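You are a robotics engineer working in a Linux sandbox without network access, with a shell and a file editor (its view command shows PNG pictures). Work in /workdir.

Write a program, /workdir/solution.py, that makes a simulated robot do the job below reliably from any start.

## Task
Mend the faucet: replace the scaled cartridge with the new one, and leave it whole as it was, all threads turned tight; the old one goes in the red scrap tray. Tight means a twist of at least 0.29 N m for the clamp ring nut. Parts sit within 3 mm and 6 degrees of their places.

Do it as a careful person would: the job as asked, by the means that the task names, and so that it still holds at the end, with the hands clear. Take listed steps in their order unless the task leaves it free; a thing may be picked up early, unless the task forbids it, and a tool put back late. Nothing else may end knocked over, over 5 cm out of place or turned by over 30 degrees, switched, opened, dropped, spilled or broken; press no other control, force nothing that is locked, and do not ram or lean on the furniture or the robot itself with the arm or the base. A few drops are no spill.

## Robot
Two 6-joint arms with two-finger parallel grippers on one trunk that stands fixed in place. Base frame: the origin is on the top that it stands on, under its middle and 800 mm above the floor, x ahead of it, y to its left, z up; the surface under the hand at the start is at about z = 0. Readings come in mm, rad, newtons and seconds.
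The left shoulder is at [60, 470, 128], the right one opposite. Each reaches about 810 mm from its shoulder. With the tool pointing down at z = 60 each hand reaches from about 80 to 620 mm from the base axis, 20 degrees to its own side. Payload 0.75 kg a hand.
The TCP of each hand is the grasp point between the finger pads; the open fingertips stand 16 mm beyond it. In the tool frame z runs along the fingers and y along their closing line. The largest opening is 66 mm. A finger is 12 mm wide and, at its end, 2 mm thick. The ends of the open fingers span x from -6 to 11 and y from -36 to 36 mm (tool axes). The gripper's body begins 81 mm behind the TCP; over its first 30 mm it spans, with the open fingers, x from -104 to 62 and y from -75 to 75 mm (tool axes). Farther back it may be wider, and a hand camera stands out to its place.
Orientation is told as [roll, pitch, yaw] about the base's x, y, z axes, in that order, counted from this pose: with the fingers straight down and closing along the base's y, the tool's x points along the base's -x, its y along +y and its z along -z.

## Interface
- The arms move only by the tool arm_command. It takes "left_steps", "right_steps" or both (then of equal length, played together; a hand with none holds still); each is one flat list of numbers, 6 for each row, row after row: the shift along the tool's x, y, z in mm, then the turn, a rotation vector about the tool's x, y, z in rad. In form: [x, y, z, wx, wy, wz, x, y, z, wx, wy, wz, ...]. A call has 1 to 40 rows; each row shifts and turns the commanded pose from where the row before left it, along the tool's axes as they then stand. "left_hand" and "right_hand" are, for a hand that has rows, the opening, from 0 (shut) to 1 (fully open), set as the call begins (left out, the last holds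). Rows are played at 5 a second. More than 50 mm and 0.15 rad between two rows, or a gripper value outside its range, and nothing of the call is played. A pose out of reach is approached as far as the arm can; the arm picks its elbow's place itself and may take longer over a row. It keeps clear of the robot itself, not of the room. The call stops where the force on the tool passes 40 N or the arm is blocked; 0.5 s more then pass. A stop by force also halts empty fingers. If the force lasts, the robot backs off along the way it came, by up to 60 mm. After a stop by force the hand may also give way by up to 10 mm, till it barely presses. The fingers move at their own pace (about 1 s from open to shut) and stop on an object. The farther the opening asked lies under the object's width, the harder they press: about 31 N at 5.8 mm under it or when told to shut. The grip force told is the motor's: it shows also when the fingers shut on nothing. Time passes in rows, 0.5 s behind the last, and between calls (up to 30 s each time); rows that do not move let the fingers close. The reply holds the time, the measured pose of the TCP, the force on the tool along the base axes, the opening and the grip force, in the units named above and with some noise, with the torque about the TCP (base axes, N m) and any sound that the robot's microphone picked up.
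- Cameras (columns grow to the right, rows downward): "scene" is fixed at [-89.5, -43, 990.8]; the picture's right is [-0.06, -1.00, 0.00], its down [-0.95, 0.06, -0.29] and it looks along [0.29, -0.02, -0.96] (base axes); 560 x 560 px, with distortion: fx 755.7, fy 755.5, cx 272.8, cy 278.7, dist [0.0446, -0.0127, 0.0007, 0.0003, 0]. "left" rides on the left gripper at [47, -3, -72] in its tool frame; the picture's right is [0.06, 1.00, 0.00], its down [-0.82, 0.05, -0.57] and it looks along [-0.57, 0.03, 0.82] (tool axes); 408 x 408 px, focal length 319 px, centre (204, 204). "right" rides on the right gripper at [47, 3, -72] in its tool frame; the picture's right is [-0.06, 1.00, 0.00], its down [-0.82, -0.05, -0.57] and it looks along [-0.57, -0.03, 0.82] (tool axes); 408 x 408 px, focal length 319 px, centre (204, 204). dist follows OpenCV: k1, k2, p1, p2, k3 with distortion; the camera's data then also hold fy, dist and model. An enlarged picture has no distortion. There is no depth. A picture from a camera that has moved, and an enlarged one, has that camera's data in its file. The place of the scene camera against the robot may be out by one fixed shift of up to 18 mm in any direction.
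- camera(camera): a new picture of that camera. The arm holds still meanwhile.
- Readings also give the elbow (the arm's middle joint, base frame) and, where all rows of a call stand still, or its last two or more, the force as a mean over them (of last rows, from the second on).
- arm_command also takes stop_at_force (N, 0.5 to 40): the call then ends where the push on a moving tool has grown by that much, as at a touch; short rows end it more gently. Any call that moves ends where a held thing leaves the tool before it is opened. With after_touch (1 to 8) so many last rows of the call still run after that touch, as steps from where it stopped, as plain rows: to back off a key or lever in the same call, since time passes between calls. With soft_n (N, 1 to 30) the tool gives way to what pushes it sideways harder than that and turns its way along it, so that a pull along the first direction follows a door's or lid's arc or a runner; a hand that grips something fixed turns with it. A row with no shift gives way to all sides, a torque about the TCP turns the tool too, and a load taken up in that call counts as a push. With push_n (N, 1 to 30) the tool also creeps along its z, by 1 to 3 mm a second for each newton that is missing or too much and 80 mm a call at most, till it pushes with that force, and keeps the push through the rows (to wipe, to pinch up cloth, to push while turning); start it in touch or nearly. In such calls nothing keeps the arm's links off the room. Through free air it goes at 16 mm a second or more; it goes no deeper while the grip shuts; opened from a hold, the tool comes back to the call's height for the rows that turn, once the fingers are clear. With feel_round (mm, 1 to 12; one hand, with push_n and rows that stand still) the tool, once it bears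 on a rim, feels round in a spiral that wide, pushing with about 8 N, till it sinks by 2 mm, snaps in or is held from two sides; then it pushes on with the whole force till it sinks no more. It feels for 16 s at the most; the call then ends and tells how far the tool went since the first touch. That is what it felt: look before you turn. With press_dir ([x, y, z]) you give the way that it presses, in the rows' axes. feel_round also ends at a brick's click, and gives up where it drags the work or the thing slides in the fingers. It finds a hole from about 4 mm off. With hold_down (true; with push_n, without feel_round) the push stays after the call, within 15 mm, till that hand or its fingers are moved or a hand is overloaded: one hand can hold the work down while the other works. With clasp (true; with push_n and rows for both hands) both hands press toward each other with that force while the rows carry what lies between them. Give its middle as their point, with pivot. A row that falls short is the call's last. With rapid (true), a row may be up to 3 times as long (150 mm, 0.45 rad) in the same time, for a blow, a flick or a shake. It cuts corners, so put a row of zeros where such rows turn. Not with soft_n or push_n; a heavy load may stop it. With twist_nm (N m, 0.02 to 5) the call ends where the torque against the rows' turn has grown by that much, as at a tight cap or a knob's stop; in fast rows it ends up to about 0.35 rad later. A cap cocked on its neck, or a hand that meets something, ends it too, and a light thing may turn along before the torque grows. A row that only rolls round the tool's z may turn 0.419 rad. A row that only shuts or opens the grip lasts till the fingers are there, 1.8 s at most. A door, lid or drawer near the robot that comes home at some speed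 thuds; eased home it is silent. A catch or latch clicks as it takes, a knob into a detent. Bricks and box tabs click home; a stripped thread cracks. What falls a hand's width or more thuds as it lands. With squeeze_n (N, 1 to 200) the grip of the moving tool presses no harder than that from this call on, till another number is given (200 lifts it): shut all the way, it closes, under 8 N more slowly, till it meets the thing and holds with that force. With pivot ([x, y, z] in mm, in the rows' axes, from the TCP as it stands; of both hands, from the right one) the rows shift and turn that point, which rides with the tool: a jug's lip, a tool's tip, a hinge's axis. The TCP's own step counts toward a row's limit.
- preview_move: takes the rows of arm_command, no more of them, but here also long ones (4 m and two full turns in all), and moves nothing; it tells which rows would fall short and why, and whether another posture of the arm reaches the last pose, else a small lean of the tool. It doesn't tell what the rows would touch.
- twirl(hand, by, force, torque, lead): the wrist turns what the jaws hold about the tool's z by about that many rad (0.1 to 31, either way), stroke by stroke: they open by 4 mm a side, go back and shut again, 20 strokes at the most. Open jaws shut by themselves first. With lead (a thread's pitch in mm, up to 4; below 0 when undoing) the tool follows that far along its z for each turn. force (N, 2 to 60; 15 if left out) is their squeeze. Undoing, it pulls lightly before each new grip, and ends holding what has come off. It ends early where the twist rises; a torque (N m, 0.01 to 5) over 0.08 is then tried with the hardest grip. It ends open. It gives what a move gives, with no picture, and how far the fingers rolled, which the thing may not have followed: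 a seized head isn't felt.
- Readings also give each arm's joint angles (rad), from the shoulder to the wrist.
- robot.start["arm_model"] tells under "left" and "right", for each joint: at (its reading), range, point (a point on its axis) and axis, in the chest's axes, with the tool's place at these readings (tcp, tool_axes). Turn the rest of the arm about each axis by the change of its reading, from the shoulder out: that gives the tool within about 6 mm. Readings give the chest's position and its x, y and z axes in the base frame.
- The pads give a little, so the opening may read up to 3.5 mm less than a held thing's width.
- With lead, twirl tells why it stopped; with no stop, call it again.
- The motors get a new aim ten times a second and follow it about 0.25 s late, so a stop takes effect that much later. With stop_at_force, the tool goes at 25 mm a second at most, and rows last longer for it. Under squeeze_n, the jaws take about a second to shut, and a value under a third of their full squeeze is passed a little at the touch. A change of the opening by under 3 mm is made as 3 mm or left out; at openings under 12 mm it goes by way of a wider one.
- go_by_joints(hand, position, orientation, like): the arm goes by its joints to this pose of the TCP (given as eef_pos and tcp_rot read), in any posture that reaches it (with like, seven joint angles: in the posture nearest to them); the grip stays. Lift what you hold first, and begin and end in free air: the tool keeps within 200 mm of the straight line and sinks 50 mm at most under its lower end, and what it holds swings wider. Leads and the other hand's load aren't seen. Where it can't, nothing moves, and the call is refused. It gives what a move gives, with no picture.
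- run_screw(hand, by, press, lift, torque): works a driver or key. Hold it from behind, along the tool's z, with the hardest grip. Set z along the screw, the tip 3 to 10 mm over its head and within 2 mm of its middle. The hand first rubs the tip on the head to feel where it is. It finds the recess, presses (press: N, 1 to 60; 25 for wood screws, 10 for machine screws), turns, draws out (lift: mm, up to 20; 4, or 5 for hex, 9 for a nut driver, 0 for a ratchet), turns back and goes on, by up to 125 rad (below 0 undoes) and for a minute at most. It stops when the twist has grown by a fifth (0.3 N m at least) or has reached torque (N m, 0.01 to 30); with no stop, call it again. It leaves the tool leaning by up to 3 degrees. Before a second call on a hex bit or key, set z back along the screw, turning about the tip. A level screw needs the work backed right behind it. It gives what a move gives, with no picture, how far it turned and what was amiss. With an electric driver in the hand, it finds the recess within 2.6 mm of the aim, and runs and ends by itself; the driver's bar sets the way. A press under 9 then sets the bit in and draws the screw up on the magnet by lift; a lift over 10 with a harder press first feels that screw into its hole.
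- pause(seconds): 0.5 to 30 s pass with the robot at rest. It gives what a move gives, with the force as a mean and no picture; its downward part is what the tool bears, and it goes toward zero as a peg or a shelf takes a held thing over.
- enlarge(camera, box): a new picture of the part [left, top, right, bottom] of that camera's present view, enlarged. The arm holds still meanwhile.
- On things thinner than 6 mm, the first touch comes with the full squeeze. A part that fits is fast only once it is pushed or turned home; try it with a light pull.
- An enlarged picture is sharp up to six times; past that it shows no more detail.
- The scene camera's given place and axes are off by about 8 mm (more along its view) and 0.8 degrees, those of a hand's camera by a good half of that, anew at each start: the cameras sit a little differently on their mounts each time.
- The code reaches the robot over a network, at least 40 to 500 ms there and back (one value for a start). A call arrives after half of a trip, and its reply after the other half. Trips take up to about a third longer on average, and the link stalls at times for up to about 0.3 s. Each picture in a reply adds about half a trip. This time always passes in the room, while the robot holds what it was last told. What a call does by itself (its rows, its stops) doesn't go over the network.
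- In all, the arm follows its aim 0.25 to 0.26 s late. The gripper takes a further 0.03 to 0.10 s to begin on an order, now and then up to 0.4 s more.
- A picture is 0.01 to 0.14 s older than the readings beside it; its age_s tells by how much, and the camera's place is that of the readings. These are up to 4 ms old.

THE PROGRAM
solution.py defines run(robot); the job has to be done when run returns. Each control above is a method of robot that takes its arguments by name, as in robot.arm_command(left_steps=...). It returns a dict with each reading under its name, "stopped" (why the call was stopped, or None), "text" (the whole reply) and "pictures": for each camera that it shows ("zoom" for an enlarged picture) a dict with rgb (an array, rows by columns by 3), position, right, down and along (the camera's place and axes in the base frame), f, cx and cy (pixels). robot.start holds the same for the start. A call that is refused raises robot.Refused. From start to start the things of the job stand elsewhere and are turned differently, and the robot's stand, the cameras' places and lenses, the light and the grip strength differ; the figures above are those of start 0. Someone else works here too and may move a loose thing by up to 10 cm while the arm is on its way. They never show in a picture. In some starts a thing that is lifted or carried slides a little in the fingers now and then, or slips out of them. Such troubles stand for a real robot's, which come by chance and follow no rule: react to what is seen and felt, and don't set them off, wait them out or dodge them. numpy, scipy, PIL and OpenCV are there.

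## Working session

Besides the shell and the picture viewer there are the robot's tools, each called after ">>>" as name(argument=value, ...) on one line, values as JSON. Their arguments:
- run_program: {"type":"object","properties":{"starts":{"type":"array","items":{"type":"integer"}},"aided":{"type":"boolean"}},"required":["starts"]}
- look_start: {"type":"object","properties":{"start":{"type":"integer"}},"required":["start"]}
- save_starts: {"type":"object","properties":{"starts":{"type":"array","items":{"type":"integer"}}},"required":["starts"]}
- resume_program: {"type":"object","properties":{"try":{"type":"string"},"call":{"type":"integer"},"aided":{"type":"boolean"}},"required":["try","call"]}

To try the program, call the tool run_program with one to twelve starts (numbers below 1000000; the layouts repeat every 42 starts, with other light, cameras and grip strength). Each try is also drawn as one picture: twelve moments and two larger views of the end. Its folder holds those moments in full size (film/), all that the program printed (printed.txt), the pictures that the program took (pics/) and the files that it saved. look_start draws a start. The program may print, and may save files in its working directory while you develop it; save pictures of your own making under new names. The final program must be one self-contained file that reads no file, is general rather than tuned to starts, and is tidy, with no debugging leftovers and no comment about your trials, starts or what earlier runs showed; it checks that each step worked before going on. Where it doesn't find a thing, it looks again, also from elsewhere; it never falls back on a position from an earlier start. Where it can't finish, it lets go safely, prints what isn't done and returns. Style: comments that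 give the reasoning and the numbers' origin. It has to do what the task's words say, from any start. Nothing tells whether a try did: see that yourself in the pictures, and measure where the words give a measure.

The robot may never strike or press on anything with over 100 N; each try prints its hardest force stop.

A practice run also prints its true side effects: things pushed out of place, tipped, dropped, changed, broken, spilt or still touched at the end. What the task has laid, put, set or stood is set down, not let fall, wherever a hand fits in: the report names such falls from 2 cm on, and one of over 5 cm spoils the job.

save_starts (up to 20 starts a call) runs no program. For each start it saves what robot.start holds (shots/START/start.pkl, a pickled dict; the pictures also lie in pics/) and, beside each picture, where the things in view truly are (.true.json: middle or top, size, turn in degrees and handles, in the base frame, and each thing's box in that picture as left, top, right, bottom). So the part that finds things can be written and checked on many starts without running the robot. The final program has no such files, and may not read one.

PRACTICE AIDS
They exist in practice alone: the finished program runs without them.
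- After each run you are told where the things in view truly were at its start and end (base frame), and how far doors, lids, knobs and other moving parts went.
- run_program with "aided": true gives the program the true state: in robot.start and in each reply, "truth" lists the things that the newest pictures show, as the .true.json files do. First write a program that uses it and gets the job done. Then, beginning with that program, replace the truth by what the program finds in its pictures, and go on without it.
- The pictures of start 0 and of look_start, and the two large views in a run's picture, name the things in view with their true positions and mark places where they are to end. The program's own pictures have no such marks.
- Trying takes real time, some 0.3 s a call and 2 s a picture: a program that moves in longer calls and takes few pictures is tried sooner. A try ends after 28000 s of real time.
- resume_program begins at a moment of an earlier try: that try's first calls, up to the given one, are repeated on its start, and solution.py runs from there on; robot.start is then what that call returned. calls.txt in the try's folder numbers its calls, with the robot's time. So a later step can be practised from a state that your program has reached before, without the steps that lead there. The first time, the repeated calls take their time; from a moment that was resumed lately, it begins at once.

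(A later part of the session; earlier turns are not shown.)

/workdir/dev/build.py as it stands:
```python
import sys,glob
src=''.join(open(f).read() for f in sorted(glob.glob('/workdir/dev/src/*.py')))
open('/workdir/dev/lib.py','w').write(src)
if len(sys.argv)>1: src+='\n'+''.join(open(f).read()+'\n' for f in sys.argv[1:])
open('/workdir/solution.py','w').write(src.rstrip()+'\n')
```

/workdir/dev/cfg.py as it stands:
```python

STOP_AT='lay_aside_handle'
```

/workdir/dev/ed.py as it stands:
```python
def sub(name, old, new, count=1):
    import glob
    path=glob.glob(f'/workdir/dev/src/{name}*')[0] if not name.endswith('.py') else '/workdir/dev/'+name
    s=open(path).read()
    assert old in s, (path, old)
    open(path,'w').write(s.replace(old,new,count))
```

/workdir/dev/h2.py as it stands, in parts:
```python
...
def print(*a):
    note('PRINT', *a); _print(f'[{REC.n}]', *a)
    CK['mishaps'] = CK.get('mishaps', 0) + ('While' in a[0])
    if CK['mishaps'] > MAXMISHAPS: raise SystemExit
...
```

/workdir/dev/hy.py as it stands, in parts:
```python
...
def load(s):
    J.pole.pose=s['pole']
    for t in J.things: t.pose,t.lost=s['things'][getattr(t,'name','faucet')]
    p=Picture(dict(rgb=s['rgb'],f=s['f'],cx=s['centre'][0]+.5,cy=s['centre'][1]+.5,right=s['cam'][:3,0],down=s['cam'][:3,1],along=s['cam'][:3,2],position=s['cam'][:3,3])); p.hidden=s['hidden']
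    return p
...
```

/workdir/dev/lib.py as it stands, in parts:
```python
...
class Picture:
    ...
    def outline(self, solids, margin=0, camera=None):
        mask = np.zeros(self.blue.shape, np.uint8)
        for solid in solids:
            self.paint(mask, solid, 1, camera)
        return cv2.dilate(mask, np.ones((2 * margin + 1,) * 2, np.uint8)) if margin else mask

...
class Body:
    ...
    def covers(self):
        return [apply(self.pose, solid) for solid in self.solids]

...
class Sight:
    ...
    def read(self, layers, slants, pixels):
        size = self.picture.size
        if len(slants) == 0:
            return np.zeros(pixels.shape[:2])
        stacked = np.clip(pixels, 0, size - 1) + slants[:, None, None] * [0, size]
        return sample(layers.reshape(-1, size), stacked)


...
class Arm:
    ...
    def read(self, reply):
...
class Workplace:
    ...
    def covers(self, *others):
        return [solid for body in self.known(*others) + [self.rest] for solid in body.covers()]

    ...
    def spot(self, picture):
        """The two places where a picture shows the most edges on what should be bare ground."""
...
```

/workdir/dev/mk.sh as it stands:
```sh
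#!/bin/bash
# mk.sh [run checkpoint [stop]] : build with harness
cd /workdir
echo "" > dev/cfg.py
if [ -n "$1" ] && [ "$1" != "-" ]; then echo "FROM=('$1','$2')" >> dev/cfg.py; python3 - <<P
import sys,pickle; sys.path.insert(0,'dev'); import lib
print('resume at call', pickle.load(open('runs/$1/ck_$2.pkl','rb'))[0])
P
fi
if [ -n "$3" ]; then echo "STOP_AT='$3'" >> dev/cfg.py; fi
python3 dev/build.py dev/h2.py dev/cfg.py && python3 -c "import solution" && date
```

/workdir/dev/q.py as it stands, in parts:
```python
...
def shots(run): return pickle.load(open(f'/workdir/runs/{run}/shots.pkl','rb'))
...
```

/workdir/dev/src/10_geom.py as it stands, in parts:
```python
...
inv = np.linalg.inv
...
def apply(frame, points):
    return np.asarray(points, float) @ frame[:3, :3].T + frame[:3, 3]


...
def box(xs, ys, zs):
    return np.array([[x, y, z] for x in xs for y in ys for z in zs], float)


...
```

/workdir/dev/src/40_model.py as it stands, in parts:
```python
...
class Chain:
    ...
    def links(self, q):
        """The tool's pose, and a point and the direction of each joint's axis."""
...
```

View /workdir/dev/a.png

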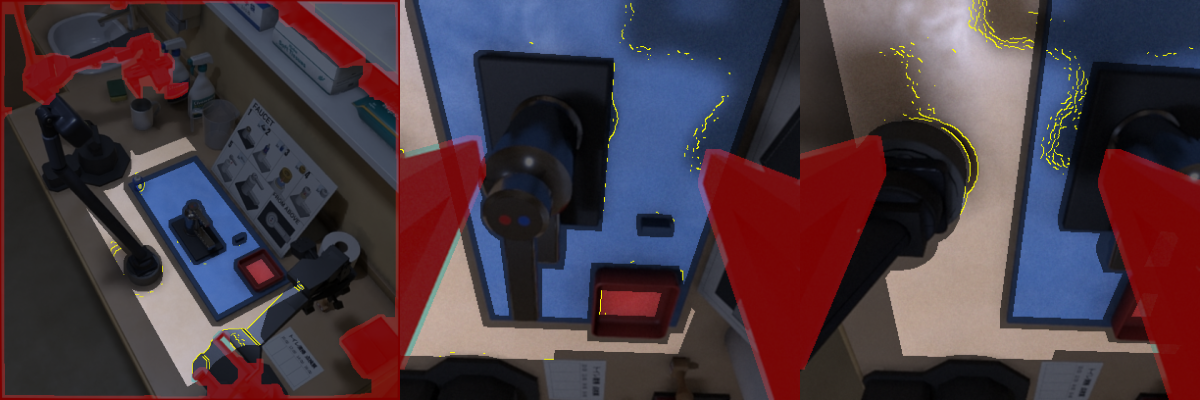

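```bash
cd /workdir/dev; export OMP_NUM_THREADS=1; grep -n -A14 "def links" src/40_model.py src/10_geom.py | cut -c1-160 | head -24; cat > e2.py <<'E'
from ed import sub
sub('50', '''    def effort(self, q):
''', '''    def limbs(self):
        """Rough solids round the links and the hand, in the base frame."""
        tool, points, _ = self.chain.links(self.q)
        knots = [box(*np.c_[point - 60, point + 60]) for point in (*points, tool[:3, 3])]
        return [np.vstack(pair) for pair in zip(knots, knots[1:])]

    def effort(self, q):
''')
sub('55', '''        known = self.covers() + self.clutter.covers() + self.pole.covers()
''', '''        known = self.covers() + self.clutter.covers() + self.pole.covers()
        known += [apply(self.pole.pose, limb) for arm in self.arms if arm.parked for limb in arm.limbs()]
''')
E
python3 e2.py; cd ..; python3 dev/build.py; cd dev; cat > sp2.py <<'E'
from hy import *
import os
for run in sorted(glob.glob('/workdir/runs/03[3-9]_*')+glob.glob('/workdir/runs/042_*')):
    if not os.path.exists(run+'/shots.pkl'): continue
    S=pickle.load(open(run+'/shots.pkl','rb')); L={l['n']:l for l in pickle.load(open(run+'/log.pkl','rb'))}
    for s in S:
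        if s['tag']!='spot' or len(s['rgb'])!=560: continue
        p=load(s); r=[L[n]['r'] for n in sorted(L) if n<=s['n'] and 'left_joint angles' in L[n]['r']][-1]
        out=[]
        for parked in (False,True):
            for a in J.arms: a.read(r); a.parked=parked
            out.append(J.spot(p)[:,:2].round().tolist())
        o=np.round(inv(J.pole.pose)[:2,3]/50)*50
        names={'handle':'faucet handle'}
        lost=[(t.name[:6],(np.array(s['truth'][names.get(t.name,t.name)]['centre'][:2])-o).tolist()) for t in J.things[2:] if t.lost and names.get(t.name,t.name) in s['truth']]
        print(run[-8:],s['n'],lost,out[0],'->',out[1] if out[0]!=out[1] else 'same')
E
python3 sp2.py 2>&1 | cut -c1-170
```

```text
src/40_model.py:42:    def links(self, q):
src/40_model.py-43-        """The tool's pose, and a point and the direction of each joint's axis."""
src/40_model.py-44-        frame, points, axes = np.eye(4), np.zeros((6, 3)), np.zeros((6, 3))
src/40_model.py-45-        for i in range(6):
src/40_model.py-46-            points[i], axes[i] = frame[:3, :3] @ self.points[i] + frame[:3, 3], frame[:3, :3] @ self.axes[i]
src/40_model.py-47-            spin = turn(self.axes[i] * (q[i] - self.home[i]))
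src/40_model.py-48-            frame = frame @ pose(spin, self.points[i] - spin @ self.points[i])
src/40_model.py-49-        return frame @ self.tool, points, axes
src/40_model.py-50-
src/40_model.py-51-    def forward(self, q):
src/40_model.py-52-        return self.links(q)[0]
src/40_model.py-53-
src/40_model.py-54-    def jacobian(self, q):
src/40_model.py-55-        tool, points, axes = self.links(q)
src/40_model.py-56-        return np.vstack([np.cross(axes, tool[:3, 3] - points).T, axes.T])
start119 41 [('new ca', [88.0, 38.0])] [[96.0, 41.0], [-257.0, -12.0]] -> same
_start42 41 [('new ca', [-156.0, 85.0])] [[-254.0, -55.0], [-132.0, 80.0]] -> same
_start42 266 [('new ca', [101.0, 173.0])] [[110.0, 181.0], [-258.0, -44.0]] -> same
_start53 41 [('new ca', [90.0, 66.0])] [[99.0, 64.0]] -> same
_start57 41 [('new ca', [-86.0, 232.0])] [[-73.0, 235.0], [133.0, 327.0]] -> [[-73.0, 235.0], [138.0, 324.0]]
_start70 41 [('new ca', [-140.0, 51.0])] [[-154.0, 49.0], [-188.0, 120.0]] -> same
_start70 265 [('new ca', [-252.0, 109.0])] [[-242.0, 96.0], [-183.0, 59.0]] -> same
_start71 41 [('new ca', [-156.0, 28.0])] [[-156.0, 24.0]] -> same
_start71 233 [('new ca', [120.0, 154.0])] [[125.0, 154.0]] -> same
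_start71 393 [('new ca', [120.0, 154.0])] [[123.0, 153.0]] -> same
_start71 606 [('new ca', [122.0, 156.0])] [[126.0, 155.0]] -> same
_start71 761 [('new ca', [122.0, 156.0])] [[126.0, 155.0]] -> same
_start76 41 [('new ca', [3.0, 194.0])] [[3.0, 197.0], [-211.0, 79.0]] -> same
_start76 193 [('new ca', [3.0, 194.0])] [[3.0, 197.0], [-193.0, -245.0]] -> [[3.0, 197.0], [-213.0, 82.0]]
_start76 360 [('new ca', [3.0, 194.0])] [[3.0, 197.0], [-211.0, 81.0]] -> same
_start82 41 [('new ca', [7.0, 122.0])] [[7.0, 125.0], [133.0, -332.0]] -> same
start130 45 [('new ca', [-63.0, 108.0])] [[-54.0, 117.0], [128.0, -348.0]] -> [[-54.0, 117.0]]
start130 463 [('dome c', [-7.0, 150.0])] [[-4.0, 151.0]] -> same
start131 41 [('new ca', [-20.0, 191.0])] [[-13.0, 191.0], [-230.0, 54.0]] -> same
start132 41 [('new ca', [-26.0, 230.0])] [[-21.0, 232.0], [-242.0, -85.0]] -> same
start133 41 [('new ca', [14.0, 160.0])] [[16.0, 159.0]] -> same
start133 419 [('dome c', [98.0, 114.0])] [[97.0, 114.0]] -> same
start134 41 [('new ca', [-21.0, 118.0])] [[-18.0, 125.0]] -> same
start134 138 [('dome c', [74.0, 148.0])] [[58.0, 152.0]] -> same
start135 41 [('new ca', [-91.0, 161.0])] [[-78.0, 165.0], [77.0, -247.0]] -> same
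start135 151 [('dome c', [14.0, 149.0])] [[17.0, 146.0]] -> same
_start71 41 [('new ca', [-156.0, 28.0])] [[-156.0, 24.0]] -> same
_start76 41 [('new ca', [3.0, 194.0])] [[3.0, 197.0], [-210.0, 79.0]] -> same
tart2110 41 [('new ca', [49.0, 94.0])] [[57.0, 99.0], [103.0, 208.0]] -> [[-261.0, -44.0], [-174.0, 32.0]]
tart2128 41 [('new ca', [-140.0, 51.0])] [[-144.0, 49.0], [-245.0, 125.0]] -> same
tart3043 41 [('new ca', [-72.0, 242.0])] [[-50.0, -384.0], [-188.0, -383.0]] -> [[-69.0, 226.0]]
```

```bash
cd /workdir/dev; export OMP_NUM_THREADS=1; for r in 45 35; do sed -i "s/point - [0-9]*, point + [0-9]*\]/point - $r, point + $r]/" src/50_arm.py; (cd ..; python3 dev/build.py); echo r=$r; python3 sp2.py 2>&1 | grep -v same | cut -c1-170; done; cat > sp3.py <<'E'
from hy import *
ims=[]
for run in ('039_start2110','042_start3043'):
    run='/workdir/runs/'+run
    S=pickle.load(open(run+'/shots.pkl','rb')); L={l['n']:l for l in pickle.load(open(run+'/log.pkl','rb'))}
    s=[s for s in S if s['tag']=='spot'][0]; p=load(s); r=[L[n]['r'] for n in sorted(L) if n<=s['n'] and 'left_joint angles' in L[n]['r']][-1]
    for a in J.arms: a.read(r)
    m=p.outline([apply(J.pole.pose,l) for a in J.arms for l in a.limbs()],3)
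    im=s['rgb'].copy(); im[cv2.morphologyEx(m,cv2.MORPH_GRADIENT,np.ones((2,2),np.uint8))>0]=(0,255,0); ims.append(cv2.resize(im,(450,450),interpolation=cv2.INTER_AREA))
cv2.imwrite('a.png',np.hstack(ims)[...,::-1])
E
python3 sp3.py
```

```text
r=45
_start76 193 [('new ca', [3.0, 194.0])] [[3.0, 197.0], [-193.0, -245.0]] -> [[3.0, 197.0], [-213.0, 82.0]]
start130 45 [('new ca', [-63.0, 108.0])] [[-54.0, 117.0], [128.0, -348.0]] -> [[-54.0, 117.0]]
tart2110 41 [('new ca', [49.0, 94.0])] [[57.0, 99.0], [103.0, 208.0]] -> [[56.0, 98.0], [-261.0, -44.0]]
tart3043 41 [('new ca', [-72.0, 242.0])] [[-50.0, -384.0], [-188.0, -383.0]] -> [[-69.0, 226.0]]
r=35
_start76 193 [('new ca', [3.0, 194.0])] [[3.0, 197.0], [-193.0, -245.0]] -> [[3.0, 197.0], [-213.0, 82.0]]
start130 45 [('new ca', [-63.0, 108.0])] [[-54.0, 117.0], [128.0, -348.0]] -> [[-54.0, 117.0]]
tart2110 41 [('new ca', [49.0, 94.0])] [[57.0, 99.0], [103.0, 208.0]] -> [[57.0, 99.0], [-261.0, -44.0]]
tart3043 41 [('new ca', [-72.0, 242.0])] [[-50.0, -384.0], [-188.0, -383.0]] -> [[-207.0, -377.0], [-69.0, 226.0]]
```

View /workdir/dev/a.png

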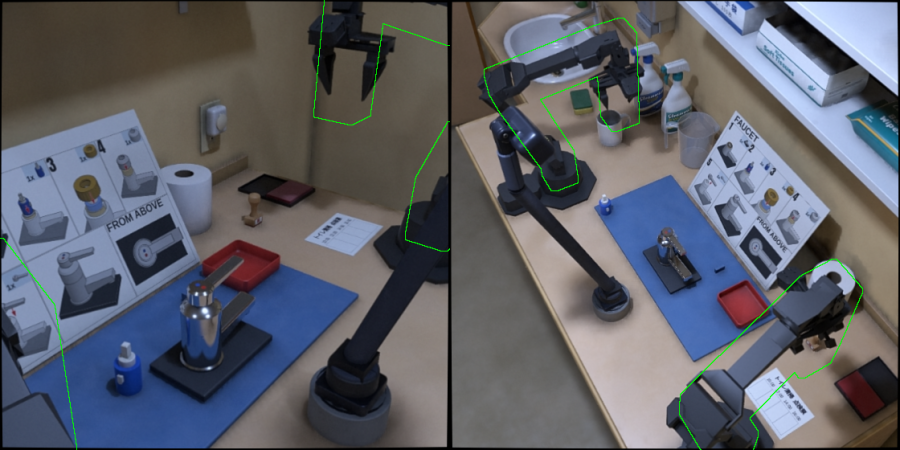

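```bash
cd /workdir/dev; export OMP_NUM_THREADS=1; sed -i "s/point - [0-9]*, point + [0-9]*\]/point - 45, point + 45]/" src/50_arm.py; python3 - <<'E'
from ed import sub
sub('50','"""Rough solids round the links and the hand, in the base frame."""','"""Rough solids round the links and the hand, which are about 90 mm thick, in the base frame."""')
E
cd ..; python3 dev/build.py; awk 'length>112' solution.py; python3 -c "import solution"; cp solution.py dev/solution_043.py; md5sum solution.py
```

```text
470edd5c16a36025bf21cd6931165406  solution.py
```

>>> run_program(starts=[4057,4058,4059,4061,4062,4063,4064,4066,4051,4067,4068,4069])

```text
start 4057: the program ran to its end; ended at 847 s after 423 calls; force stops 0; side effects: none; picture: runs/043_start4057/film.png
truly, at the start (base frame, mm): new cartridge middle [155.0, 200.0, 46.0], turned 125.0 degrees; dome cover middle [200.0, 0.0, 102.0], turned -90.0 degrees; faucet handle middle [200.0, -34.0, 136.0], turned -90.0 degrees; scrap top [300.0, -230.0, 13.0], turned -90.0 degrees; faucet leaflet middle [483.0, -10.0, 133.0], turned -90.0 degrees; red scrap tray middle [300.0, -230.0, 23.0], turned -90.0 degrees; faucet body middle [200.0, -28.0, 52.0], turned -90.0 degrees; blue work board middle [240.0, -10.0, 13.0], turned -90.0 degrees; measuring jug middle [470.0, 320.0, 73.0], turned 140.0 degrees; new toilet roll middle [510.0, -320.0, 57.0], turned 0.0 degrees; check stamp middle [400.0, -410.0, 35.0], turned -90.0 degrees; glass cleaner spray middle [500.0, 465.0, 135.0], turned 0.0 degrees
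truly, at the end (base frame, mm): clamp ring nut middle [200.0, 0.0, 98.0], turned -82.0 degrees; dome cover middle [200.0, 0.0, 102.0], turned -90.0 degrees; faucet handle middle [200.0, -33.0, 136.0], turned -89.0 degrees; scaled cartridge middle [301.0, -228.0, 50.0], turned -90.0 degrees; scrap top [300.0, -229.0, 13.0], turned -90.0 degrees; cleaning check card middle [230.0, -490.0, 0.0], turned -88.0 degrees; check stamp middle [400.0, -410.0, 35.0], turned -90.0 degrees; glass cleaner spray middle [500.0, 465.0, 135.0], turned 0.0 degrees; measuring jug middle [470.0, 320.0, 73.0], turned 140.0 degrees; red scrap tray middle [300.0, -229.0, 23.0], turned -90.0 degrees; ink pad middle [414.0, -575.0, 7.0], turned 0.0 degrees; new toilet roll middle [510.0, -320.0, 57.0], turned 0.0 degrees
truly, parts that move: ink pad lid turns from 0 (shut) to 180 (open) degrees: 180 at the start, 180 to 180 on the way, 180 at the end
The nut is tight: 0.43 N m after 3.1 turns.
The faucet is mended.

start 4058: the program ran to its end; ended at 790 s after 424 calls; force stops 0; side effects: none; picture: runs/043_start4058/film.png
truly, at the start (base frame, mm): new cartridge middle [340.0, 119.0, 46.0], turned 168.0 degrees; dome cover middle [250.0, 100.0, 102.0], turned -90.0 degrees; faucet handle middle [250.0, 66.0, 136.0], turned -90.0 degrees; scrap top [350.0, -130.0, 13.0], turned -90.0 degrees; red scrap tray middle [350.0, -130.0, 23.0], turned -90.0 degrees; faucet body middle [250.0, 72.0, 52.0], turned -90.0 degrees; blue work board middle [290.0, 90.0, 13.0], turned -90.0 degrees; faucet leaflet middle [533.0, 90.0, 133.0], turned -90.0 degrees; measuring jug middle [520.0, 420.0, 73.0], turned 140.0 degrees; new toilet roll middle [560.0, -220.0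, 57.0], turned 0.0 degrees; glass cleaner spray middle [550.0, 565.0, 135.0], turned 0.0 degrees
truly, at the end (base frame, mm): dome cover middle [250.0, 100.0, 102.0], turned -85.0 degrees; faucet handle middle [250.0, 67.0, 136.0], turned -90.0 degrees; scaled cartridge middle [351.0, -125.0, 50.0], turned -90.0 degrees; scrap top [350.0, -130.0, 13.0], turned -90.0 degrees; cleaning check card middle [280.0, -390.0, 0.0], turned -88.0 degrees; check stamp middle [450.0, -310.0, 35.0], turned -90.0 degrees; ink pad middle [464.0, -475.0, 7.0], turned 0.0 degrees; measuring jug middle [520.0, 420.0, 73.0], turned 140.0 degrees; ink pad lid middle [535.0, -475.0, 2.0], turned to 180.0 degrees (shut 0.0, open 180.0); red scrap tray middle [350.0, -130.0, 23.0], turned -90.0 degrees; new toilet roll middle [560.0, -220.0, 57.0], turned 0.0 degrees; faucet body middle [250.0, 72.0, 52.0], turned -90.0 degrees; blue work board middle [290.0, 90.0, 13.0], turned -90.0 degrees
truly, parts that move: ink pad lid turns from 0 (shut) to 180 (open) degrees: 180 at the start, 180 to 180 on the way, 180 at the end; glass cleaner spray trigger turns from 0 (shut) to 20 (open) degrees: -0 at the start, -0 to -0 on the way, -0 at the end; bathroom cleaner spray trigger turns from 0 (shut) to 20 (open) degrees: -0 at the start, -0 to -0 on the way, -0 at the end
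The nut is tight: 0.44 N m after 3.1 turns.
The faucet is mended.

start 4059: the program ran to its end; ended at 789 s after 422 calls; force stops 0; side effects: none; picture: runs/043_start4059/film.png
truly, at the start (base frame, mm): new cartridge middle [277.0, 187.0, 46.0], turned -34.0 degrees; dome cover middle [250.0, 50.0, 102.0], turned -90.0 degrees; faucet handle middle [250.0, 16.0, 136.0], turned -90.0 degrees; scrap top [350.0, -180.0, 13.0], turned -90.0 degrees; faucet body middle [250.0, 22.0, 52.0], turned -90.0 degrees; red scrap tray middle [350.0, -180.0, 23.0], turned -90.0 degrees; blue work board middle [290.0, 40.0, 13.0], turned -90.0 degrees; faucet leaflet middle [533.0, 40.0, 133.0], turned -90.0 degrees; measuring jug middle [520.0, 370.0, 73.0], turned 140.0 degrees; new toilet roll middle [560.0, -270.0, 57.0], turned 0.0 degrees; glass cleaner spray trigger middle [513.0, 515.0, 225.0], turned to -0.0 degrees (shut 0.0, open 20.0); check stamp middle [450.0, -360.0, 35.0], turned -90.0 degrees; cleaning check card middle [280.0, -440.0, 0.0], turned -88.0 degrees
truly, at the end (base frame, mm): dome cover middle [250.0, 50.0, 102.0], turned -91.0 degrees; faucet handle middle [250.0, 17.0, 136.0], turned -90.0 degrees; scaled cartridge middle [352.0, -179.0, 50.0], turned -90.0 degrees; scrap top [350.0, -180.0, 13.0], turned -90.0 degrees; glass cleaner spray trigger middle [513.0, 515.0, 225.0], turned to -0.0 degrees (shut 0.0, open 20.0); cleaning check card middle [280.0, -440.0, 0.0], turned -88.0 degrees; mug middle [350.0, 570.0, 48.0], turned 0.0 degrees; check stamp middle [450.0, -360.0, 35.0], turned -90.0 degrees; measuring jug middle [520.0, 370.0, 73.0], turned 140.0 degrees; ink pad middle [464.0, -525.0,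 7.0], turned 0.0 degrees; glass cleaner spray middle [550.0, 515.0, 135.0], turned 0.0 degrees; bathroom cleaner spray middle [510.0, 635.0, 135.0], turned 0.0 degrees; red scrap tray middle [350.0, -180.0, 23.0], turned -90.0 degrees; ink pad lid middle [535.0, -525.0, 2.0], turned to 180.0 degrees (shut 0.0, open 180.0); new toilet roll middle [560.0, -270.0, 57.0], turned 0.0 degrees; sponge middle [320.0, 770.0, 16.0]
truly, parts that move: glass cleaner spray trigger turns from 0 (shut) to 20 (open) degrees: -0 at the start, -0 to -0 on the way, -0 at the end; ink pad lid turns from 0 (shut) to 180 (open) degrees: 180 at the start, 180 to 180 on the way, 180 at the end
The nut is tight: 0.43 N m after 3.1 turns.
The faucet is mended.

start 4061: the program ran to its end; ended at 3808 s after 1411 calls; force stops 0; side effects: none; picture: runs/043_start4061/film.png
truly, at the start (base frame, mm): new cartridge middle [94.0, 78.0, 17.0], turned -90.0 degrees; dome cover middle [250.0, 50.0, 102.0], turned -90.0 degrees; faucet handle middle [250.0, 16.0, 136.0], turned -90.0 degrees; scrap top [350.0, -180.0, 13.0], turned -90.0 degrees; faucet body middle [250.0, 22.0, 52.0], turned -90.0 degrees; blue work board middle [290.0, 40.0, 13.0], turned -90.0 degrees; red scrap tray middle [350.0, -180.0, 23.0], turned -90.0 degrees; faucet leaflet middle [533.0, 40.0, 133.0], turned -90.0 degrees; measuring jug middle [520.0, 370.0, 73.0], turned 140.0 degrees; new toilet roll middle [560.0, -270.0, 57.0], turned 0.0 degrees; check stamp middle [450.0, -360.0, 35.0], turned -90.0 degrees
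truly, at the end (base frame, mm): new cartridge middle [94.0, 78.0, 17.0], turned -90.0 degrees; clamp ring nut middle [251.0, 48.0, 98.0], turned -90.0 degrees; dome cover middle [251.0, 48.0, 102.0], turned -90.0 degrees; faucet handle middle [243.0, 217.0, 19.0], turned -141.0 degrees; scaled cartridge middle [251.0, 47.0, 98.0], turned -90.0 degrees; scrap top [351.0, -182.0, 13.0], turned -90.0 degrees; cleaning check card middle [280.0, -440.0, 0.0], turned -88.0 degrees; check stamp middle [450.0, -360.0, 35.0], turned -90.0 degrees; ink pad middle [464.0, -525.0, 7.0], turned 0.0 degrees; red scrap tray middle [351.0, -182.0, 23.0], turned -90.0 degrees; night light middle [625.0, -460.0, 163.0], turned -90.0 degrees; ink pad lid middle [535.0, -525.0, 2.0], turned to 180.0 degrees (shut 0.0, open 180.0); new toilet roll middle [560.0, -270.0, 57.0], turned 0.0 degrees
truly, parts that move: ink pad lid turns from 0 (shut) to 180 (open) degrees: 180 at the start, 180 to 180 on the way, 180 at the end
While trying to take off the handle: the handle slipped out of the fingers.
While trying to take off the handle: the handle could not be got hold of.
While trying to take off the handle: the handle slipped out of the fingers.
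While trying to take off the handle: the handle slipped out of the fingers.
While trying to take off the handle: the handle could not be got hold of.
While trying to take off the handle: the handle could not be got hold of.
Not done: take off the handle; take off the dome cover; take off the clamp ring nut; put the scaled cartridge in the tray; put in the new cartridge; put on the clamp ring nut; tighten the clamp ring nut; put on the dome cover; put on the handle; take the hands away and check the tray.

start 4062: the program ran to its end; ended at 741 s after 414 calls; force stops 0; side effects: none; picture: runs/043_start4062/film.png
truly, at the start (base frame, mm): new cartridge middle [263.0, 45.0, 46.0], turned -13.0 degrees; dome cover middle [250.0, -50.0, 102.0], turned -90.0 degrees; faucet handle middle [250.0, -84.0, 136.0], turned -90.0 degrees; scrap top [350.0, -280.0, 13.0], turned -90.0 degrees; red scrap tray middle [350.0, -280.0, 23.0], turned -90.0 degrees; faucet body middle [250.0, -78.0, 52.0], turned -90.0 degrees; blue work board middle [290.0, -60.0, 13.0], turned -90.0 degrees; faucet leaflet middle [533.0, -60.0, 133.0], turned -90.0 degrees; new toilet roll middle [560.0, -370.0, 57.0], turned 0.0 degrees; check stamp middle [450.0, -460.0, 35.0], turned -90.0 degrees; measuring jug middle [520.0, 270.0, 73.0], turned 140.0 degrees; cleaning check card middle [280.0, -540.0, 0.0], turned -88.0 degrees
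truly, at the end (base frame, mm): new cartridge middle [250.0, -51.0, 98.0], turned -90.0 degrees; dome cover middle [250.0, -50.0, 102.0], turned -90.0 degrees; faucet handle middle [250.0, -84.0, 136.0], turned -90.0 degrees; scaled cartridge middle [351.0, -280.0, 50.0], turned -90.0 degrees; scrap top [350.0, -280.0, 13.0], turned -90.0 degrees; cleaning check card middle [280.0, -540.0, 0.0], turned -88.0 degrees; red scrap tray middle [350.0, -280.0, 23.0], turned -90.0 degrees; check stamp middle [450.0, -460.0, 35.0], turned -90.0 degrees; measuring jug middle [520.0, 270.0, 73.0], turned 140.0 degrees; new toilet roll middle [560.0, -370.0, 57.0], turned 0.0 degrees; ink pad middle [464.0, -625.0, 7.0], turned 0.0 degrees; faucet body middle [250.0, -79.0, 52.0], turned -90.0 degrees; ink pad lid middle [535.0, -625.0, 2.0], turned to 180.0 degrees (shut 0.0, open 180.0)
truly, parts that move: ink pad lid turns from 0 (shut) to 180 (open) degrees: 180 at the start, 180 to 180 on the way, 180 at the end
The nut is tight: 0.47 N m after 3.1 turns.
The faucet is mended.

start 4063: the program ran to its end; ended at 840 s after 437 calls; force stops 0; side effects: none; picture: runs/043_start4063/film.png
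truly, at the start (base frame, mm): new cartridge middle [265.0, 220.0, 46.0], turned 96.0 degrees; dome cover middle [250.0, 100.0, 102.0], turned -90.0 degrees; faucet handle middle [250.0, 66.0, 136.0], turned -90.0 degrees; scrap top [350.0, -130.0, 13.0], turned -90.0 degrees; faucet body middle [250.0, 72.0, 52.0], turned -90.0 degrees; red scrap tray middle [350.0, -130.0, 23.0], turned -90.0 degrees; blue work board middle [290.0, 90.0, 13.0], turned -90.0 degrees; faucet leaflet middle [533.0, 90.0, 133.0], turned -90.0 degrees; new toilet roll middle [560.0, -220.0, 57.0], turned 0.0 degrees; check stamp middle [450.0, -310.0, 35.0], turned -90.0 degrees; measuring jug middle [520.0, 420.0, 73.0], turned 140.0 degrees; cleaning check card middle [280.0, -390.0, 0.0], turned -88.0 degrees
truly, at the end (base frame, mm): dome cover middle [250.0, 100.0, 102.0], turned -95.0 degrees; faucet handle middle [250.0, 67.0, 136.0], turned -90.0 degrees; scaled cartridge middle [352.0, -127.0, 50.0], turned -90.0 degrees; scrap top [350.0, -130.0, 13.0], turned -90.0 degrees; cleaning check card middle [280.0, -390.0, 0.0], turned -88.0 degrees; check stamp middle [450.0, -310.0, 35.0], turned -90.0 degrees; ink pad middle [464.0, -475.0, 7.0], turned 0.0 degrees; night light middle [625.0, -410.0, 163.0], turned -90.0 degrees; ink pad lid middle [535.0, -475.0, 2.0], turned to 180.0 degrees (shut 0.0, open 180.0); red scrap tray middle [350.0, -130.0, 23.0], turned -90.0 degrees; new toilet roll middle [560.0, -220.0, 57.0], turned 0.0 degrees; faucet body middle [250.0, 72.0, 52.0], turned -90.0 degrees; blue work board middle [290.0, 90.0, 13.0], turned -90.0 degrees
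truly, parts that move: ink pad lid turns from 0 (shut) to 180 (open) degrees: 180 at the start, 180 to 180 on the way, 180 at the end; glass cleaner spray trigger turns from 0 (shut) to 20 (open) degrees: -0 at the start, -0 to -0 on the way, -0 at the end; bathroom cleaner spray trigger turns from 0 (shut) to 20 (open) degrees: -0 at the start, -0 to -0 on the way, -0 at the end
The nut is tight: 0.42 N m after 3.1 turns.
The faucet is mended.

start 4064: the program ran to its end; ended at 778 s after 429 calls; force stops 0; side effects: none; picture: runs/043_start4064/film.png
truly, at the start (base frame, mm): new cartridge middle [126.0, 256.0, 46.0], turned -163.0 degrees; dome cover middle [200.0, 50.0, 102.0], turned -90.0 degrees; faucet handle middle [200.0, 16.0, 136.0], turned -90.0 degrees; scrap top [300.0, -180.0, 13.0], turned -90.0 degrees; faucet body middle [200.0, 22.0, 52.0], turned -90.0 degrees; faucet leaflet middle [483.0, 40.0, 133.0], turned -90.0 degrees; blue work board middle [240.0, 40.0, 13.0], turned -90.0 degrees; red scrap tray middle [300.0, -180.0, 23.0], turned -90.0 degrees; measuring jug middle [470.0, 370.0, 73.0], turned 140.0 degrees; glass cleaner spray trigger middle [463.0, 515.0, 225.0], turned to -0.0 degrees (shut 0.0, open 20.0); new toilet roll middle [510.0, -270.0, 57.0], turned 0.0 degrees; glass cleaner spray middle [500.0, 515.0, 135.0], turned 0.0 degrees; mug middle [300.0, 570.0, 48.0], turned 0.0 degrees
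truly, at the end (base frame, mm): dome cover middle [200.0, 50.0, 102.0], turned -91.0 degrees; faucet handle middle [200.0, 17.0, 136.0], turned -90.0 degrees; scaled cartridge middle [304.0, -181.0, 50.0], turned -90.0 degrees; scrap top [300.0, -180.0, 13.0], turned -90.0 degrees; glass cleaner spray trigger middle [463.0, 515.0, 225.0], turned to -0.0 degrees (shut 0.0, open 20.0); mug middle [300.0, 570.0, 48.0], turned 0.0 degrees; cleaning check card middle [230.0, -440.0, 0.0], turned -88.0 degrees; check stamp middle [400.0, -360.0, 35.0], turned -90.0 degrees; measuring jug middle [470.0, 370.0, 73.0], turned 140.0 degrees; glass cleaner spray middle [500.0, 515.0, 135.0], turned 0.0 degrees; ink pad middle [414.0, -525.0, 7.0], turned 0.0 degrees; bathroom cleaner spray middle [460.0, 635.0, 135.0], turned 0.0 degrees; red scrap tray middle [300.0, -180.0, 23.0], turned -90.0 degrees; new toilet roll middle [510.0, -270.0, 57.0], turned 0.0 degrees; ink pad lid middle [485.0, -525.0, 2.0], turned to 180.0 degrees (shut 0.0, open 180.0); wall soap dispenser push pad middle [506.0, 740.0, 262.0], slid to -0.0 (shut 0.0, open 12.0)
truly, parts that move: glass cleaner spray trigger turns from 0 (shut) to 20 (open) degrees: -0 at the start, -0 to -0 on the way, -0 at the end; wall soap dispenser push pad slides from 0 (shut) to 12 (open) mm: -0 at the start, -0 to -0 on the way, -0 at the end; ink pad lid turns from 0 (shut) to 180 (open) degrees: 180 at the start, 180 to 180 on the way, 180 at the end
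The nut is tight: 0.43 N m after 3.1 turns.
The faucet is mended.

start 4066: the program ran to its end; ended at 887 s after 458 calls; force stops 0; side effects: none; picture: runs/043_start4066/film.png
truly, at the start (base frame, mm): new cartridge middle [253.0, 144.0, 46.0], turned -159.0 degrees; dome cover middle [250.0, -50.0, 102.0], turned -90.0 degrees; faucet handle middle [250.0, -84.0, 136.0], turned -90.0 degrees; scrap top [350.0, -280.0, 13.0], turned -90.0 degrees; faucet body middle [250.0, -78.0, 52.0], turned -90.0 degrees; blue work board middle [290.0, -60.0, 13.0], turned -90.0 degrees; red scrap tray middle [350.0, -280.0, 23.0], turned -90.0 degrees; faucet leaflet middle [533.0, -60.0, 133.0], turned -90.0 degrees; measuring jug middle [520.0, 270.0, 73.0], turned 140.0 degrees; tissue box middle [550.0, -120.0, 646.0], turned -90.0 degrees; new toilet roll middle [560.0, -370.0, 57.0], turned 0.0 degrees; glass cleaner spray trigger middle [513.0, 415.0, 225.0], turned to -0.0 degrees (shut 0.0, open 20.0); check stamp middle [450.0, -460.0, 35.0], turned -90.0 degrees
truly, at the end (base frame, mm): new cartridge middle [251.0, -51.0, 98.0], turned -90.0 degrees; clamp ring nut middle [251.0, -50.0, 98.0], turned 173.0 degrees; dome cover middle [251.0, -50.0, 102.0], turned -90.0 degrees; faucet handle middle [250.0, -83.0, 136.0], turned -91.0 degrees; scaled cartridge middle [351.0, -276.0, 50.0], turned -90.0 degrees; scrap top [351.0, -279.0, 13.0], turned -90.0 degrees; mug middle [350.0, 470.0, 48.0], turned 0.0 degrees; glass cleaner spray trigger middle [513.0, 415.0, 225.0], turned to -0.0 degrees (shut 0.0, open 20.0); cleaning check card middle [280.0, -540.0, 0.0], turned -88.0 degrees; red scrap tray middle [351.0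, -279.0, 23.0], turned -90.0 degrees; check stamp middle [450.0, -460.0, 35.0], turned -90.0 degrees; glass cleaner spray middle [550.0, 415.0, 135.0], turned 0.0 degrees; measuring jug middle [520.0, 270.0, 73.0], turned 140.0 degrees; new toilet roll middle [560.0, -370.0, 57.0], turned 0.0 degrees; ink pad middle [464.0, -625.0, 7.0], turned 0.0 degrees; night light middle [625.0, -560.0, 163.0], turned -90.0 degrees
truly, parts that move: glass cleaner spray trigger turns from 0 (shut) to 20 (open) degrees: -0 at the start, -0 to -0 on the way, -0 at the end; ink pad lid turns from 0 (shut) to 180 (open) degrees: 180 at the start, 180 to 180 on the way, 180 at the end
While trying to put on the clamp ring nut: the clamp ring nut slipped out of the fingers.
The nut is tight: 0.38 N m after 3.1 turns.
The faucet is mended.

start 4051: the program ran to its end; ended at 801 s after 426 calls; force stops 0; side effects: none; picture: runs/043_start4051/film.png
truly, at the start (base frame, mm): new cartridge middle [128.0, 292.0, 46.0], turned -95.0 degrees; dome cover middle [200.0, 50.0, 102.0], turned -90.0 degrees; faucet handle middle [200.0, 16.0, 136.0], turned -90.0 degrees; scrap top [300.0, -180.0, 13.0], turned -90.0 degrees; faucet body middle [200.0, 22.0, 52.0], turned -90.0 degrees; red scrap tray middle [300.0, -180.0, 23.0], turned -90.0 degrees; blue work board middle [240.0, 40.0, 13.0], turned -90.0 degrees; faucet leaflet middle [483.0, 40.0, 133.0], turned -90.0 degrees; measuring jug middle [470.0, 370.0, 73.0], turned 140.0 degrees; new toilet roll middle [510.0, -270.0, 57.0], turned 0.0 degrees; glass cleaner spray trigger middle [463.0, 515.0, 225.0], turned to -0.0 degrees (shut 0.0, open 20.0); glass cleaner spray middle [500.0, 515.0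, 135.0], turned 0.0 degrees
truly, at the end (base frame, mm): dome cover middle [200.0, 50.0, 102.0], turned -90.0 degrees; faucet handle middle [200.0, 17.0, 136.0], turned -90.0 degrees; scaled cartridge middle [300.0, -177.0, 50.0], turned -90.0 degrees; scrap top [300.0, -179.0, 13.0], turned -90.0 degrees; glass cleaner spray trigger middle [463.0, 515.0, 225.0], turned to -0.0 degrees (shut 0.0, open 20.0); cleaning check card middle [230.0, -440.0, 0.0], turned -88.0 degrees; mug middle [300.0, 570.0, 48.0], turned 0.0 degrees; check stamp middle [400.0, -360.0, 35.0], turned -90.0 degrees; measuring jug middle [470.0, 370.0, 73.0], turned 140.0 degrees; glass cleaner spray middle [500.0, 515.0, 135.0], turned 0.0 degrees; ink pad middle [414.0, -525.0, 7.0], turned 0.0 degrees; bathroom cleaner spray middle [460.0, 635.0, 135.0], turned 0.0 degrees; red scrap tray middle [300.0, -179.0, 23.0], turned -90.0 degrees; ink pad lid middle [485.0, -525.0, 2.0], turned to 180.0 degrees (shut 0.0, open 180.0); new toilet roll middle [510.0, -270.0, 57.0], turned 0.0 degrees
truly, parts that move: glass cleaner spray trigger turns from 0 (shut) to 20 (open) degrees: -0 at the start, -0 to -0 on the way, -0 at the end; bathroom cleaner spray trigger turns from 0 (shut) to 20 (open) degrees: -0 at the start, -0 to -0 on the way, -0 at the end; ink pad lid turns from 0 (shut) to 180 (open) degrees: 180 at the start, 180 to 180 on the way, 180 at the end
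The nut is tight: 0.44 N m after 3.1 turns.
The faucet is mended.

start 4067: the program ran to its end; ended at 817 s after 431 calls; force stops 0; side effects: none; picture: runs/043_start4067/film.png
truly, at the start (base frame, mm): new cartridge middle [288.0, 38.0, 46.0], turned 113.0 degrees; dome cover middle [200.0, 0.0, 102.0], turned -90.0 degrees; faucet handle middle [200.0, -34.0, 136.0], turned -90.0 degrees; scrap top [300.0, -230.0, 13.0], turned -90.0 degrees; red scrap tray middle [300.0, -230.0, 23.0], turned -90.0 degrees; faucet body middle [200.0, -28.0, 52.0], turned -90.0 degrees; blue work board middle [240.0, -10.0, 13.0], turned -90.0 degrees; faucet leaflet middle [483.0, -10.0, 133.0], turned -90.0 degrees; new toilet roll middle [510.0, -320.0, 57.0], turned 0.0 degrees; check stamp middle [400.0, -410.0, 35.0], turned -90.0 degrees; measuring jug middle [470.0, 320.0, 73.0], turned 140.0 degrees; cleaning check card middle [230.0, -490.0, 0.0], turned -88.0 degrees
truly, at the end (base frame, mm): clamp ring nut middle [200.0, 0.0, 98.0], turned -63.0 degrees; dome cover middle [200.0, 0.0, 102.0], turned -90.0 degrees; faucet handle middle [200.0, -33.0, 136.0], turned -90.0 degrees; scaled cartridge middle [303.0, -229.0, 50.0], turned -90.0 degrees; scrap top [300.0, -229.0, 13.0], turned -90.0 degrees; cleaning check card middle [230.0, -490.0, 0.0], turned -88.0 degrees; check stamp middle [400.0, -410.0, 35.0], turned -90.0 degrees; measuring jug middle [470.0, 320.0, 73.0], turned 140.0 degrees; red scrap tray middle [300.0, -229.0, 23.0], turned -90.0 degrees; ink pad middle [414.0, -575.0, 7.0], turned 0.0 degrees; night light middle [575.0, -510.0, 163.0], turned -90.0 degrees; new toilet roll middle [510.0, -320.0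, 57.0], turned 0.0 degrees; ink pad lid middle [485.0, -575.0, 2.0], turned to 180.0 degrees (shut 0.0, open 180.0)
truly, parts that move: ink pad lid turns from 0 (shut) to 180 (open) degrees: 180 at the start, 180 to 180 on the way, 180 at the end
The nut is tight: 0.45 N m after 3.0 turns.
The faucet is mended.

start 4068: the program ran to its end; ended at 907 s after 481 calls; force stops 0; side effects: none; picture: runs/043_start4068/film.png
truly, at the start (base frame, mm): new cartridge middle [279.0, 251.0, 46.0], turned -40.0 degrees; dome cover middle [250.0, 50.0, 102.0], turned -90.0 degrees; faucet handle middle [250.0, 16.0, 136.0], turned -90.0 degrees; scrap top [350.0, -180.0, 13.0], turned -90.0 degrees; red scrap tray middle [350.0, -180.0, 23.0], turned -90.0 degrees; faucet body middle [250.0, 22.0, 52.0], turned -90.0 degrees; blue work board middle [290.0, 40.0, 13.0], turned -90.0 degrees; faucet leaflet middle [533.0, 40.0, 133.0], turned -90.0 degrees; new toilet roll middle [560.0, -270.0, 57.0], turned 0.0 degrees; measuring jug middle [520.0, 370.0, 73.0], turned 140.0 degrees; check stamp middle [450.0, -360.0, 35.0], turned -90.0 degrees; cleaning check card middle [280.0, -440.0, 0.0], turned -88.0 degrees; glass cleaner spray middle [550.0, 515.0, 135.0], turned 0.0 degrees
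truly, at the end (base frame, mm): dome cover middle [250.0, 50.0, 102.0], turned -86.0 degrees; faucet handle middle [250.0, 17.0, 136.0], turned -90.0 degrees; scaled cartridge middle [352.0, -177.0, 50.0], turned -90.0 degrees; scrap top [350.0, -180.0, 13.0], turned -90.0 degrees; cleaning check card middle [280.0, -440.0, 0.0], turned -88.0 degrees; check stamp middle [450.0, -360.0, 35.0], turned -90.0 degrees; measuring jug middle [520.0, 370.0, 73.0], turned 140.0 degrees; ink pad middle [464.0, -525.0, 7.0], turned 0.0 degrees; red scrap tray middle [350.0, -180.0, 23.0], turned -90.0 degrees; ink pad lid middle [535.0, -525.0, 2.0], turned to 180.0 degrees (shut 0.0, open 180.0); new toilet roll middle [560.0, -270.0, 57.0], turned 0.0 degrees
truly, parts that move: ink pad lid turns from 0 (shut) to 180 (open) degrees: 180 at the start, 180 to 180 on the way, 180 at the end
While trying to put on the clamp ring nut: the clamp ring nut slipped out of the fingers.
The nut is tight: 0.39 N m after 3.1 turns.
The faucet is mended.

start 4069: the program ran to its end; ended at 877 s after 450 calls; force stops 0; side effects: none; picture: runs/043_start4069/film.png
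truly, at the start (base frame, mm): new cartridge middle [169.0, 167.0, 46.0], turned -165.0 degrees; dome cover middle [200.0, 50.0, 102.0], turned -90.0 degrees; faucet handle middle [200.0, 16.0, 136.0], turned -90.0 degrees; scrap top [300.0, -180.0, 13.0], turned -90.0 degrees; faucet leaflet middle [483.0, 40.0, 133.0], turned -90.0 degrees; faucet body middle [200.0, 22.0, 52.0], turned -90.0 degrees; blue work board middle [240.0, 40.0, 13.0], turned -90.0 degrees; red scrap tray middle [300.0, -180.0, 23.0], turned -90.0 degrees; measuring jug middle [470.0, 370.0, 73.0], turned 140.0 degrees; new toilet roll middle [510.0, -270.0, 57.0], turned 0.0 degrees; check stamp middle [400.0, -360.0, 35.0], turned -90.0 degrees
truly, at the end (base frame, mm): dome cover middle [201.0, 49.0, 102.0], turned -90.0 degrees; faucet handle middle [200.0, 16.0, 136.0], turned -90.0 degrees; scaled cartridge middle [301.0, -179.0, 50.0], turned -89.0 degrees; scrap top [301.0, -180.0, 13.0], turned -90.0 degrees; cleaning check card middle [230.0, -440.0, 0.0], turned -88.0 degrees; check stamp middle [400.0, -360.0, 35.0], turned -90.0 degrees; ink pad middle [414.0, -525.0, 7.0], turned 0.0 degrees; night light middle [575.0, -460.0, 163.0], turned -90.0 degrees; red scrap tray middle [301.0, -180.0, 23.0], turned -90.0 degrees; ink pad lid middle [485.0, -525.0, 2.0], turned to 180.0 degrees (shut 0.0, open 180.0); new toilet roll middle [510.0, -270.0, 57.0], turned 0.0 degrees
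truly, parts that move: ink pad lid turns from 0 (shut) to 180 (open) degrees: 180 at the start, 180 to 180 on the way, 180 at the end
The nut is tight: 0.53 N m after 3.1 turns.
The faucet is mended.
```

View /workdir/runs/043_start4061/film.png

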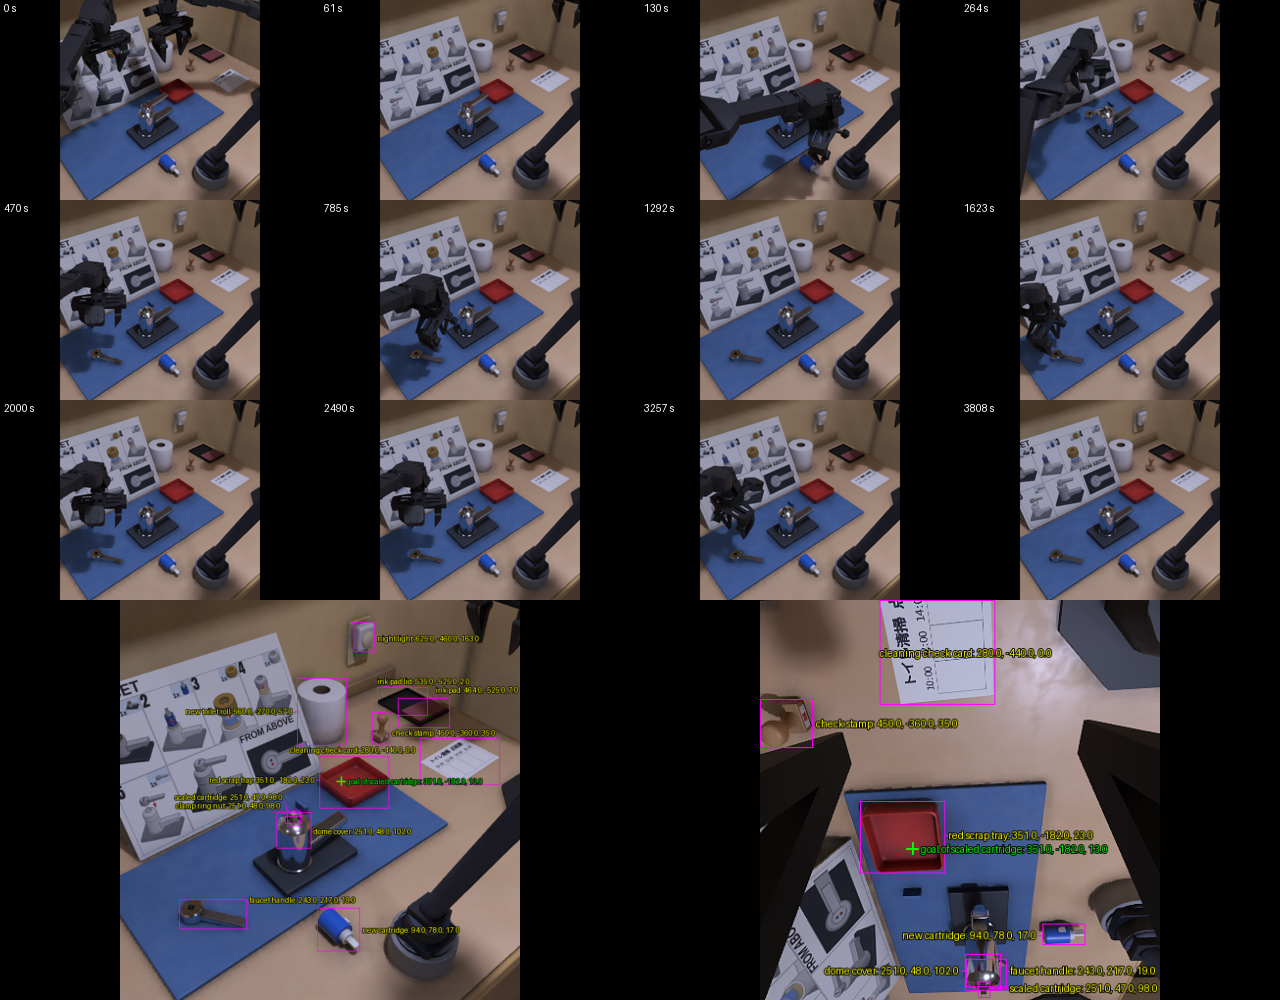

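```bash
cd /workdir; export OMP_NUM_THREADS=1; bash dev/mk.sh - - lay_aside_dome; sed -i 's/^STOP_AT=.*/&; MAXCLOCK=1300/' dev/cfg.py; python3 dev/build.py dev/h2.py dev/cfg.py; tail -3 solution.py
```

```text
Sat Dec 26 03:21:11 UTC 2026


STOP_AT='lay_aside_dome'; MAXCLOCK=1300
```

>>> run_program(starts=[4061], aided=true)

```text
start 4061: the program ran to its end; ended at 189 s after 79 calls; force stops 0; side effects: none; picture: runs/044_start4061/film.png
truly, at the start (base frame, mm): new cartridge middle [94.0, 78.0, 17.0], turned -90.0 degrees; dome cover middle [250.0, 50.0, 102.0], turned -90.0 degrees; faucet handle middle [250.0, 16.0, 136.0], turned -90.0 degrees; scrap top [350.0, -180.0, 13.0], turned -90.0 degrees; faucet body middle [250.0, 22.0, 52.0], turned -90.0 degrees; blue work board middle [290.0, 40.0, 13.0], turned -90.0 degrees; red scrap tray middle [350.0, -180.0, 23.0], turned -90.0 degrees; faucet leaflet middle [533.0, 40.0, 133.0], turned -90.0 degrees; measuring jug middle [520.0, 370.0, 73.0], turned 140.0 degrees; new toilet roll middle [560.0, -270.0, 57.0], turned 0.0 degrees; check stamp middle [450.0, -360.0, 35.0], turned -90.0 degrees
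truly, at the end (base frame, mm): new cartridge middle [94.0, 78.0, 17.0], turned -90.0 degrees; clamp ring nut middle [250.0, 50.0, 98.0], turned -90.0 degrees; dome cover middle [250.0, 50.0, 102.0], turned -90.0 degrees; faucet handle middle [362.0, -14.0, 23.0], turned -90.0 degrees; scaled cartridge middle [250.0, 48.0, 98.0], turned -90.0 degrees; scrap top [350.0, -180.0, 13.0], turned -90.0 degrees; blue work board middle [290.0, 40.0, 13.0], turned -90.0 degrees; faucet body middle [250.0, 21.0, 52.0], turned -90.0 degrees; faucet leaflet middle [533.0, 40.0, 133.0], turned -90.0 degrees; red scrap tray middle [350.0, -180.0, 23.0], turned -90.0 degrees; cleaning check card middle [280.0, -440.0, 0.0], turned -88.0 degrees; check stamp middle [450.0, -360.0, 35.0], turned -90.0 degrees; new toilet roll middle [560.0, -270.0, 57.0], turned 0.0 degrees; ink pad middle [464.0, -525.0, 7.0], turned 0.0 degrees; night light middle [625.0, -460.0, 163.0], turned -90.0 degrees; ink pad lid middle [535.0, -525.0, 2.0], turned to 180.0 degrees (shut 0.0, open 180.0)
truly, parts that move: ink pad lid turns from 0 (shut) to 180 (open) degrees: 180 at the start, 180 to 180 on the way, 180 at the end
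```

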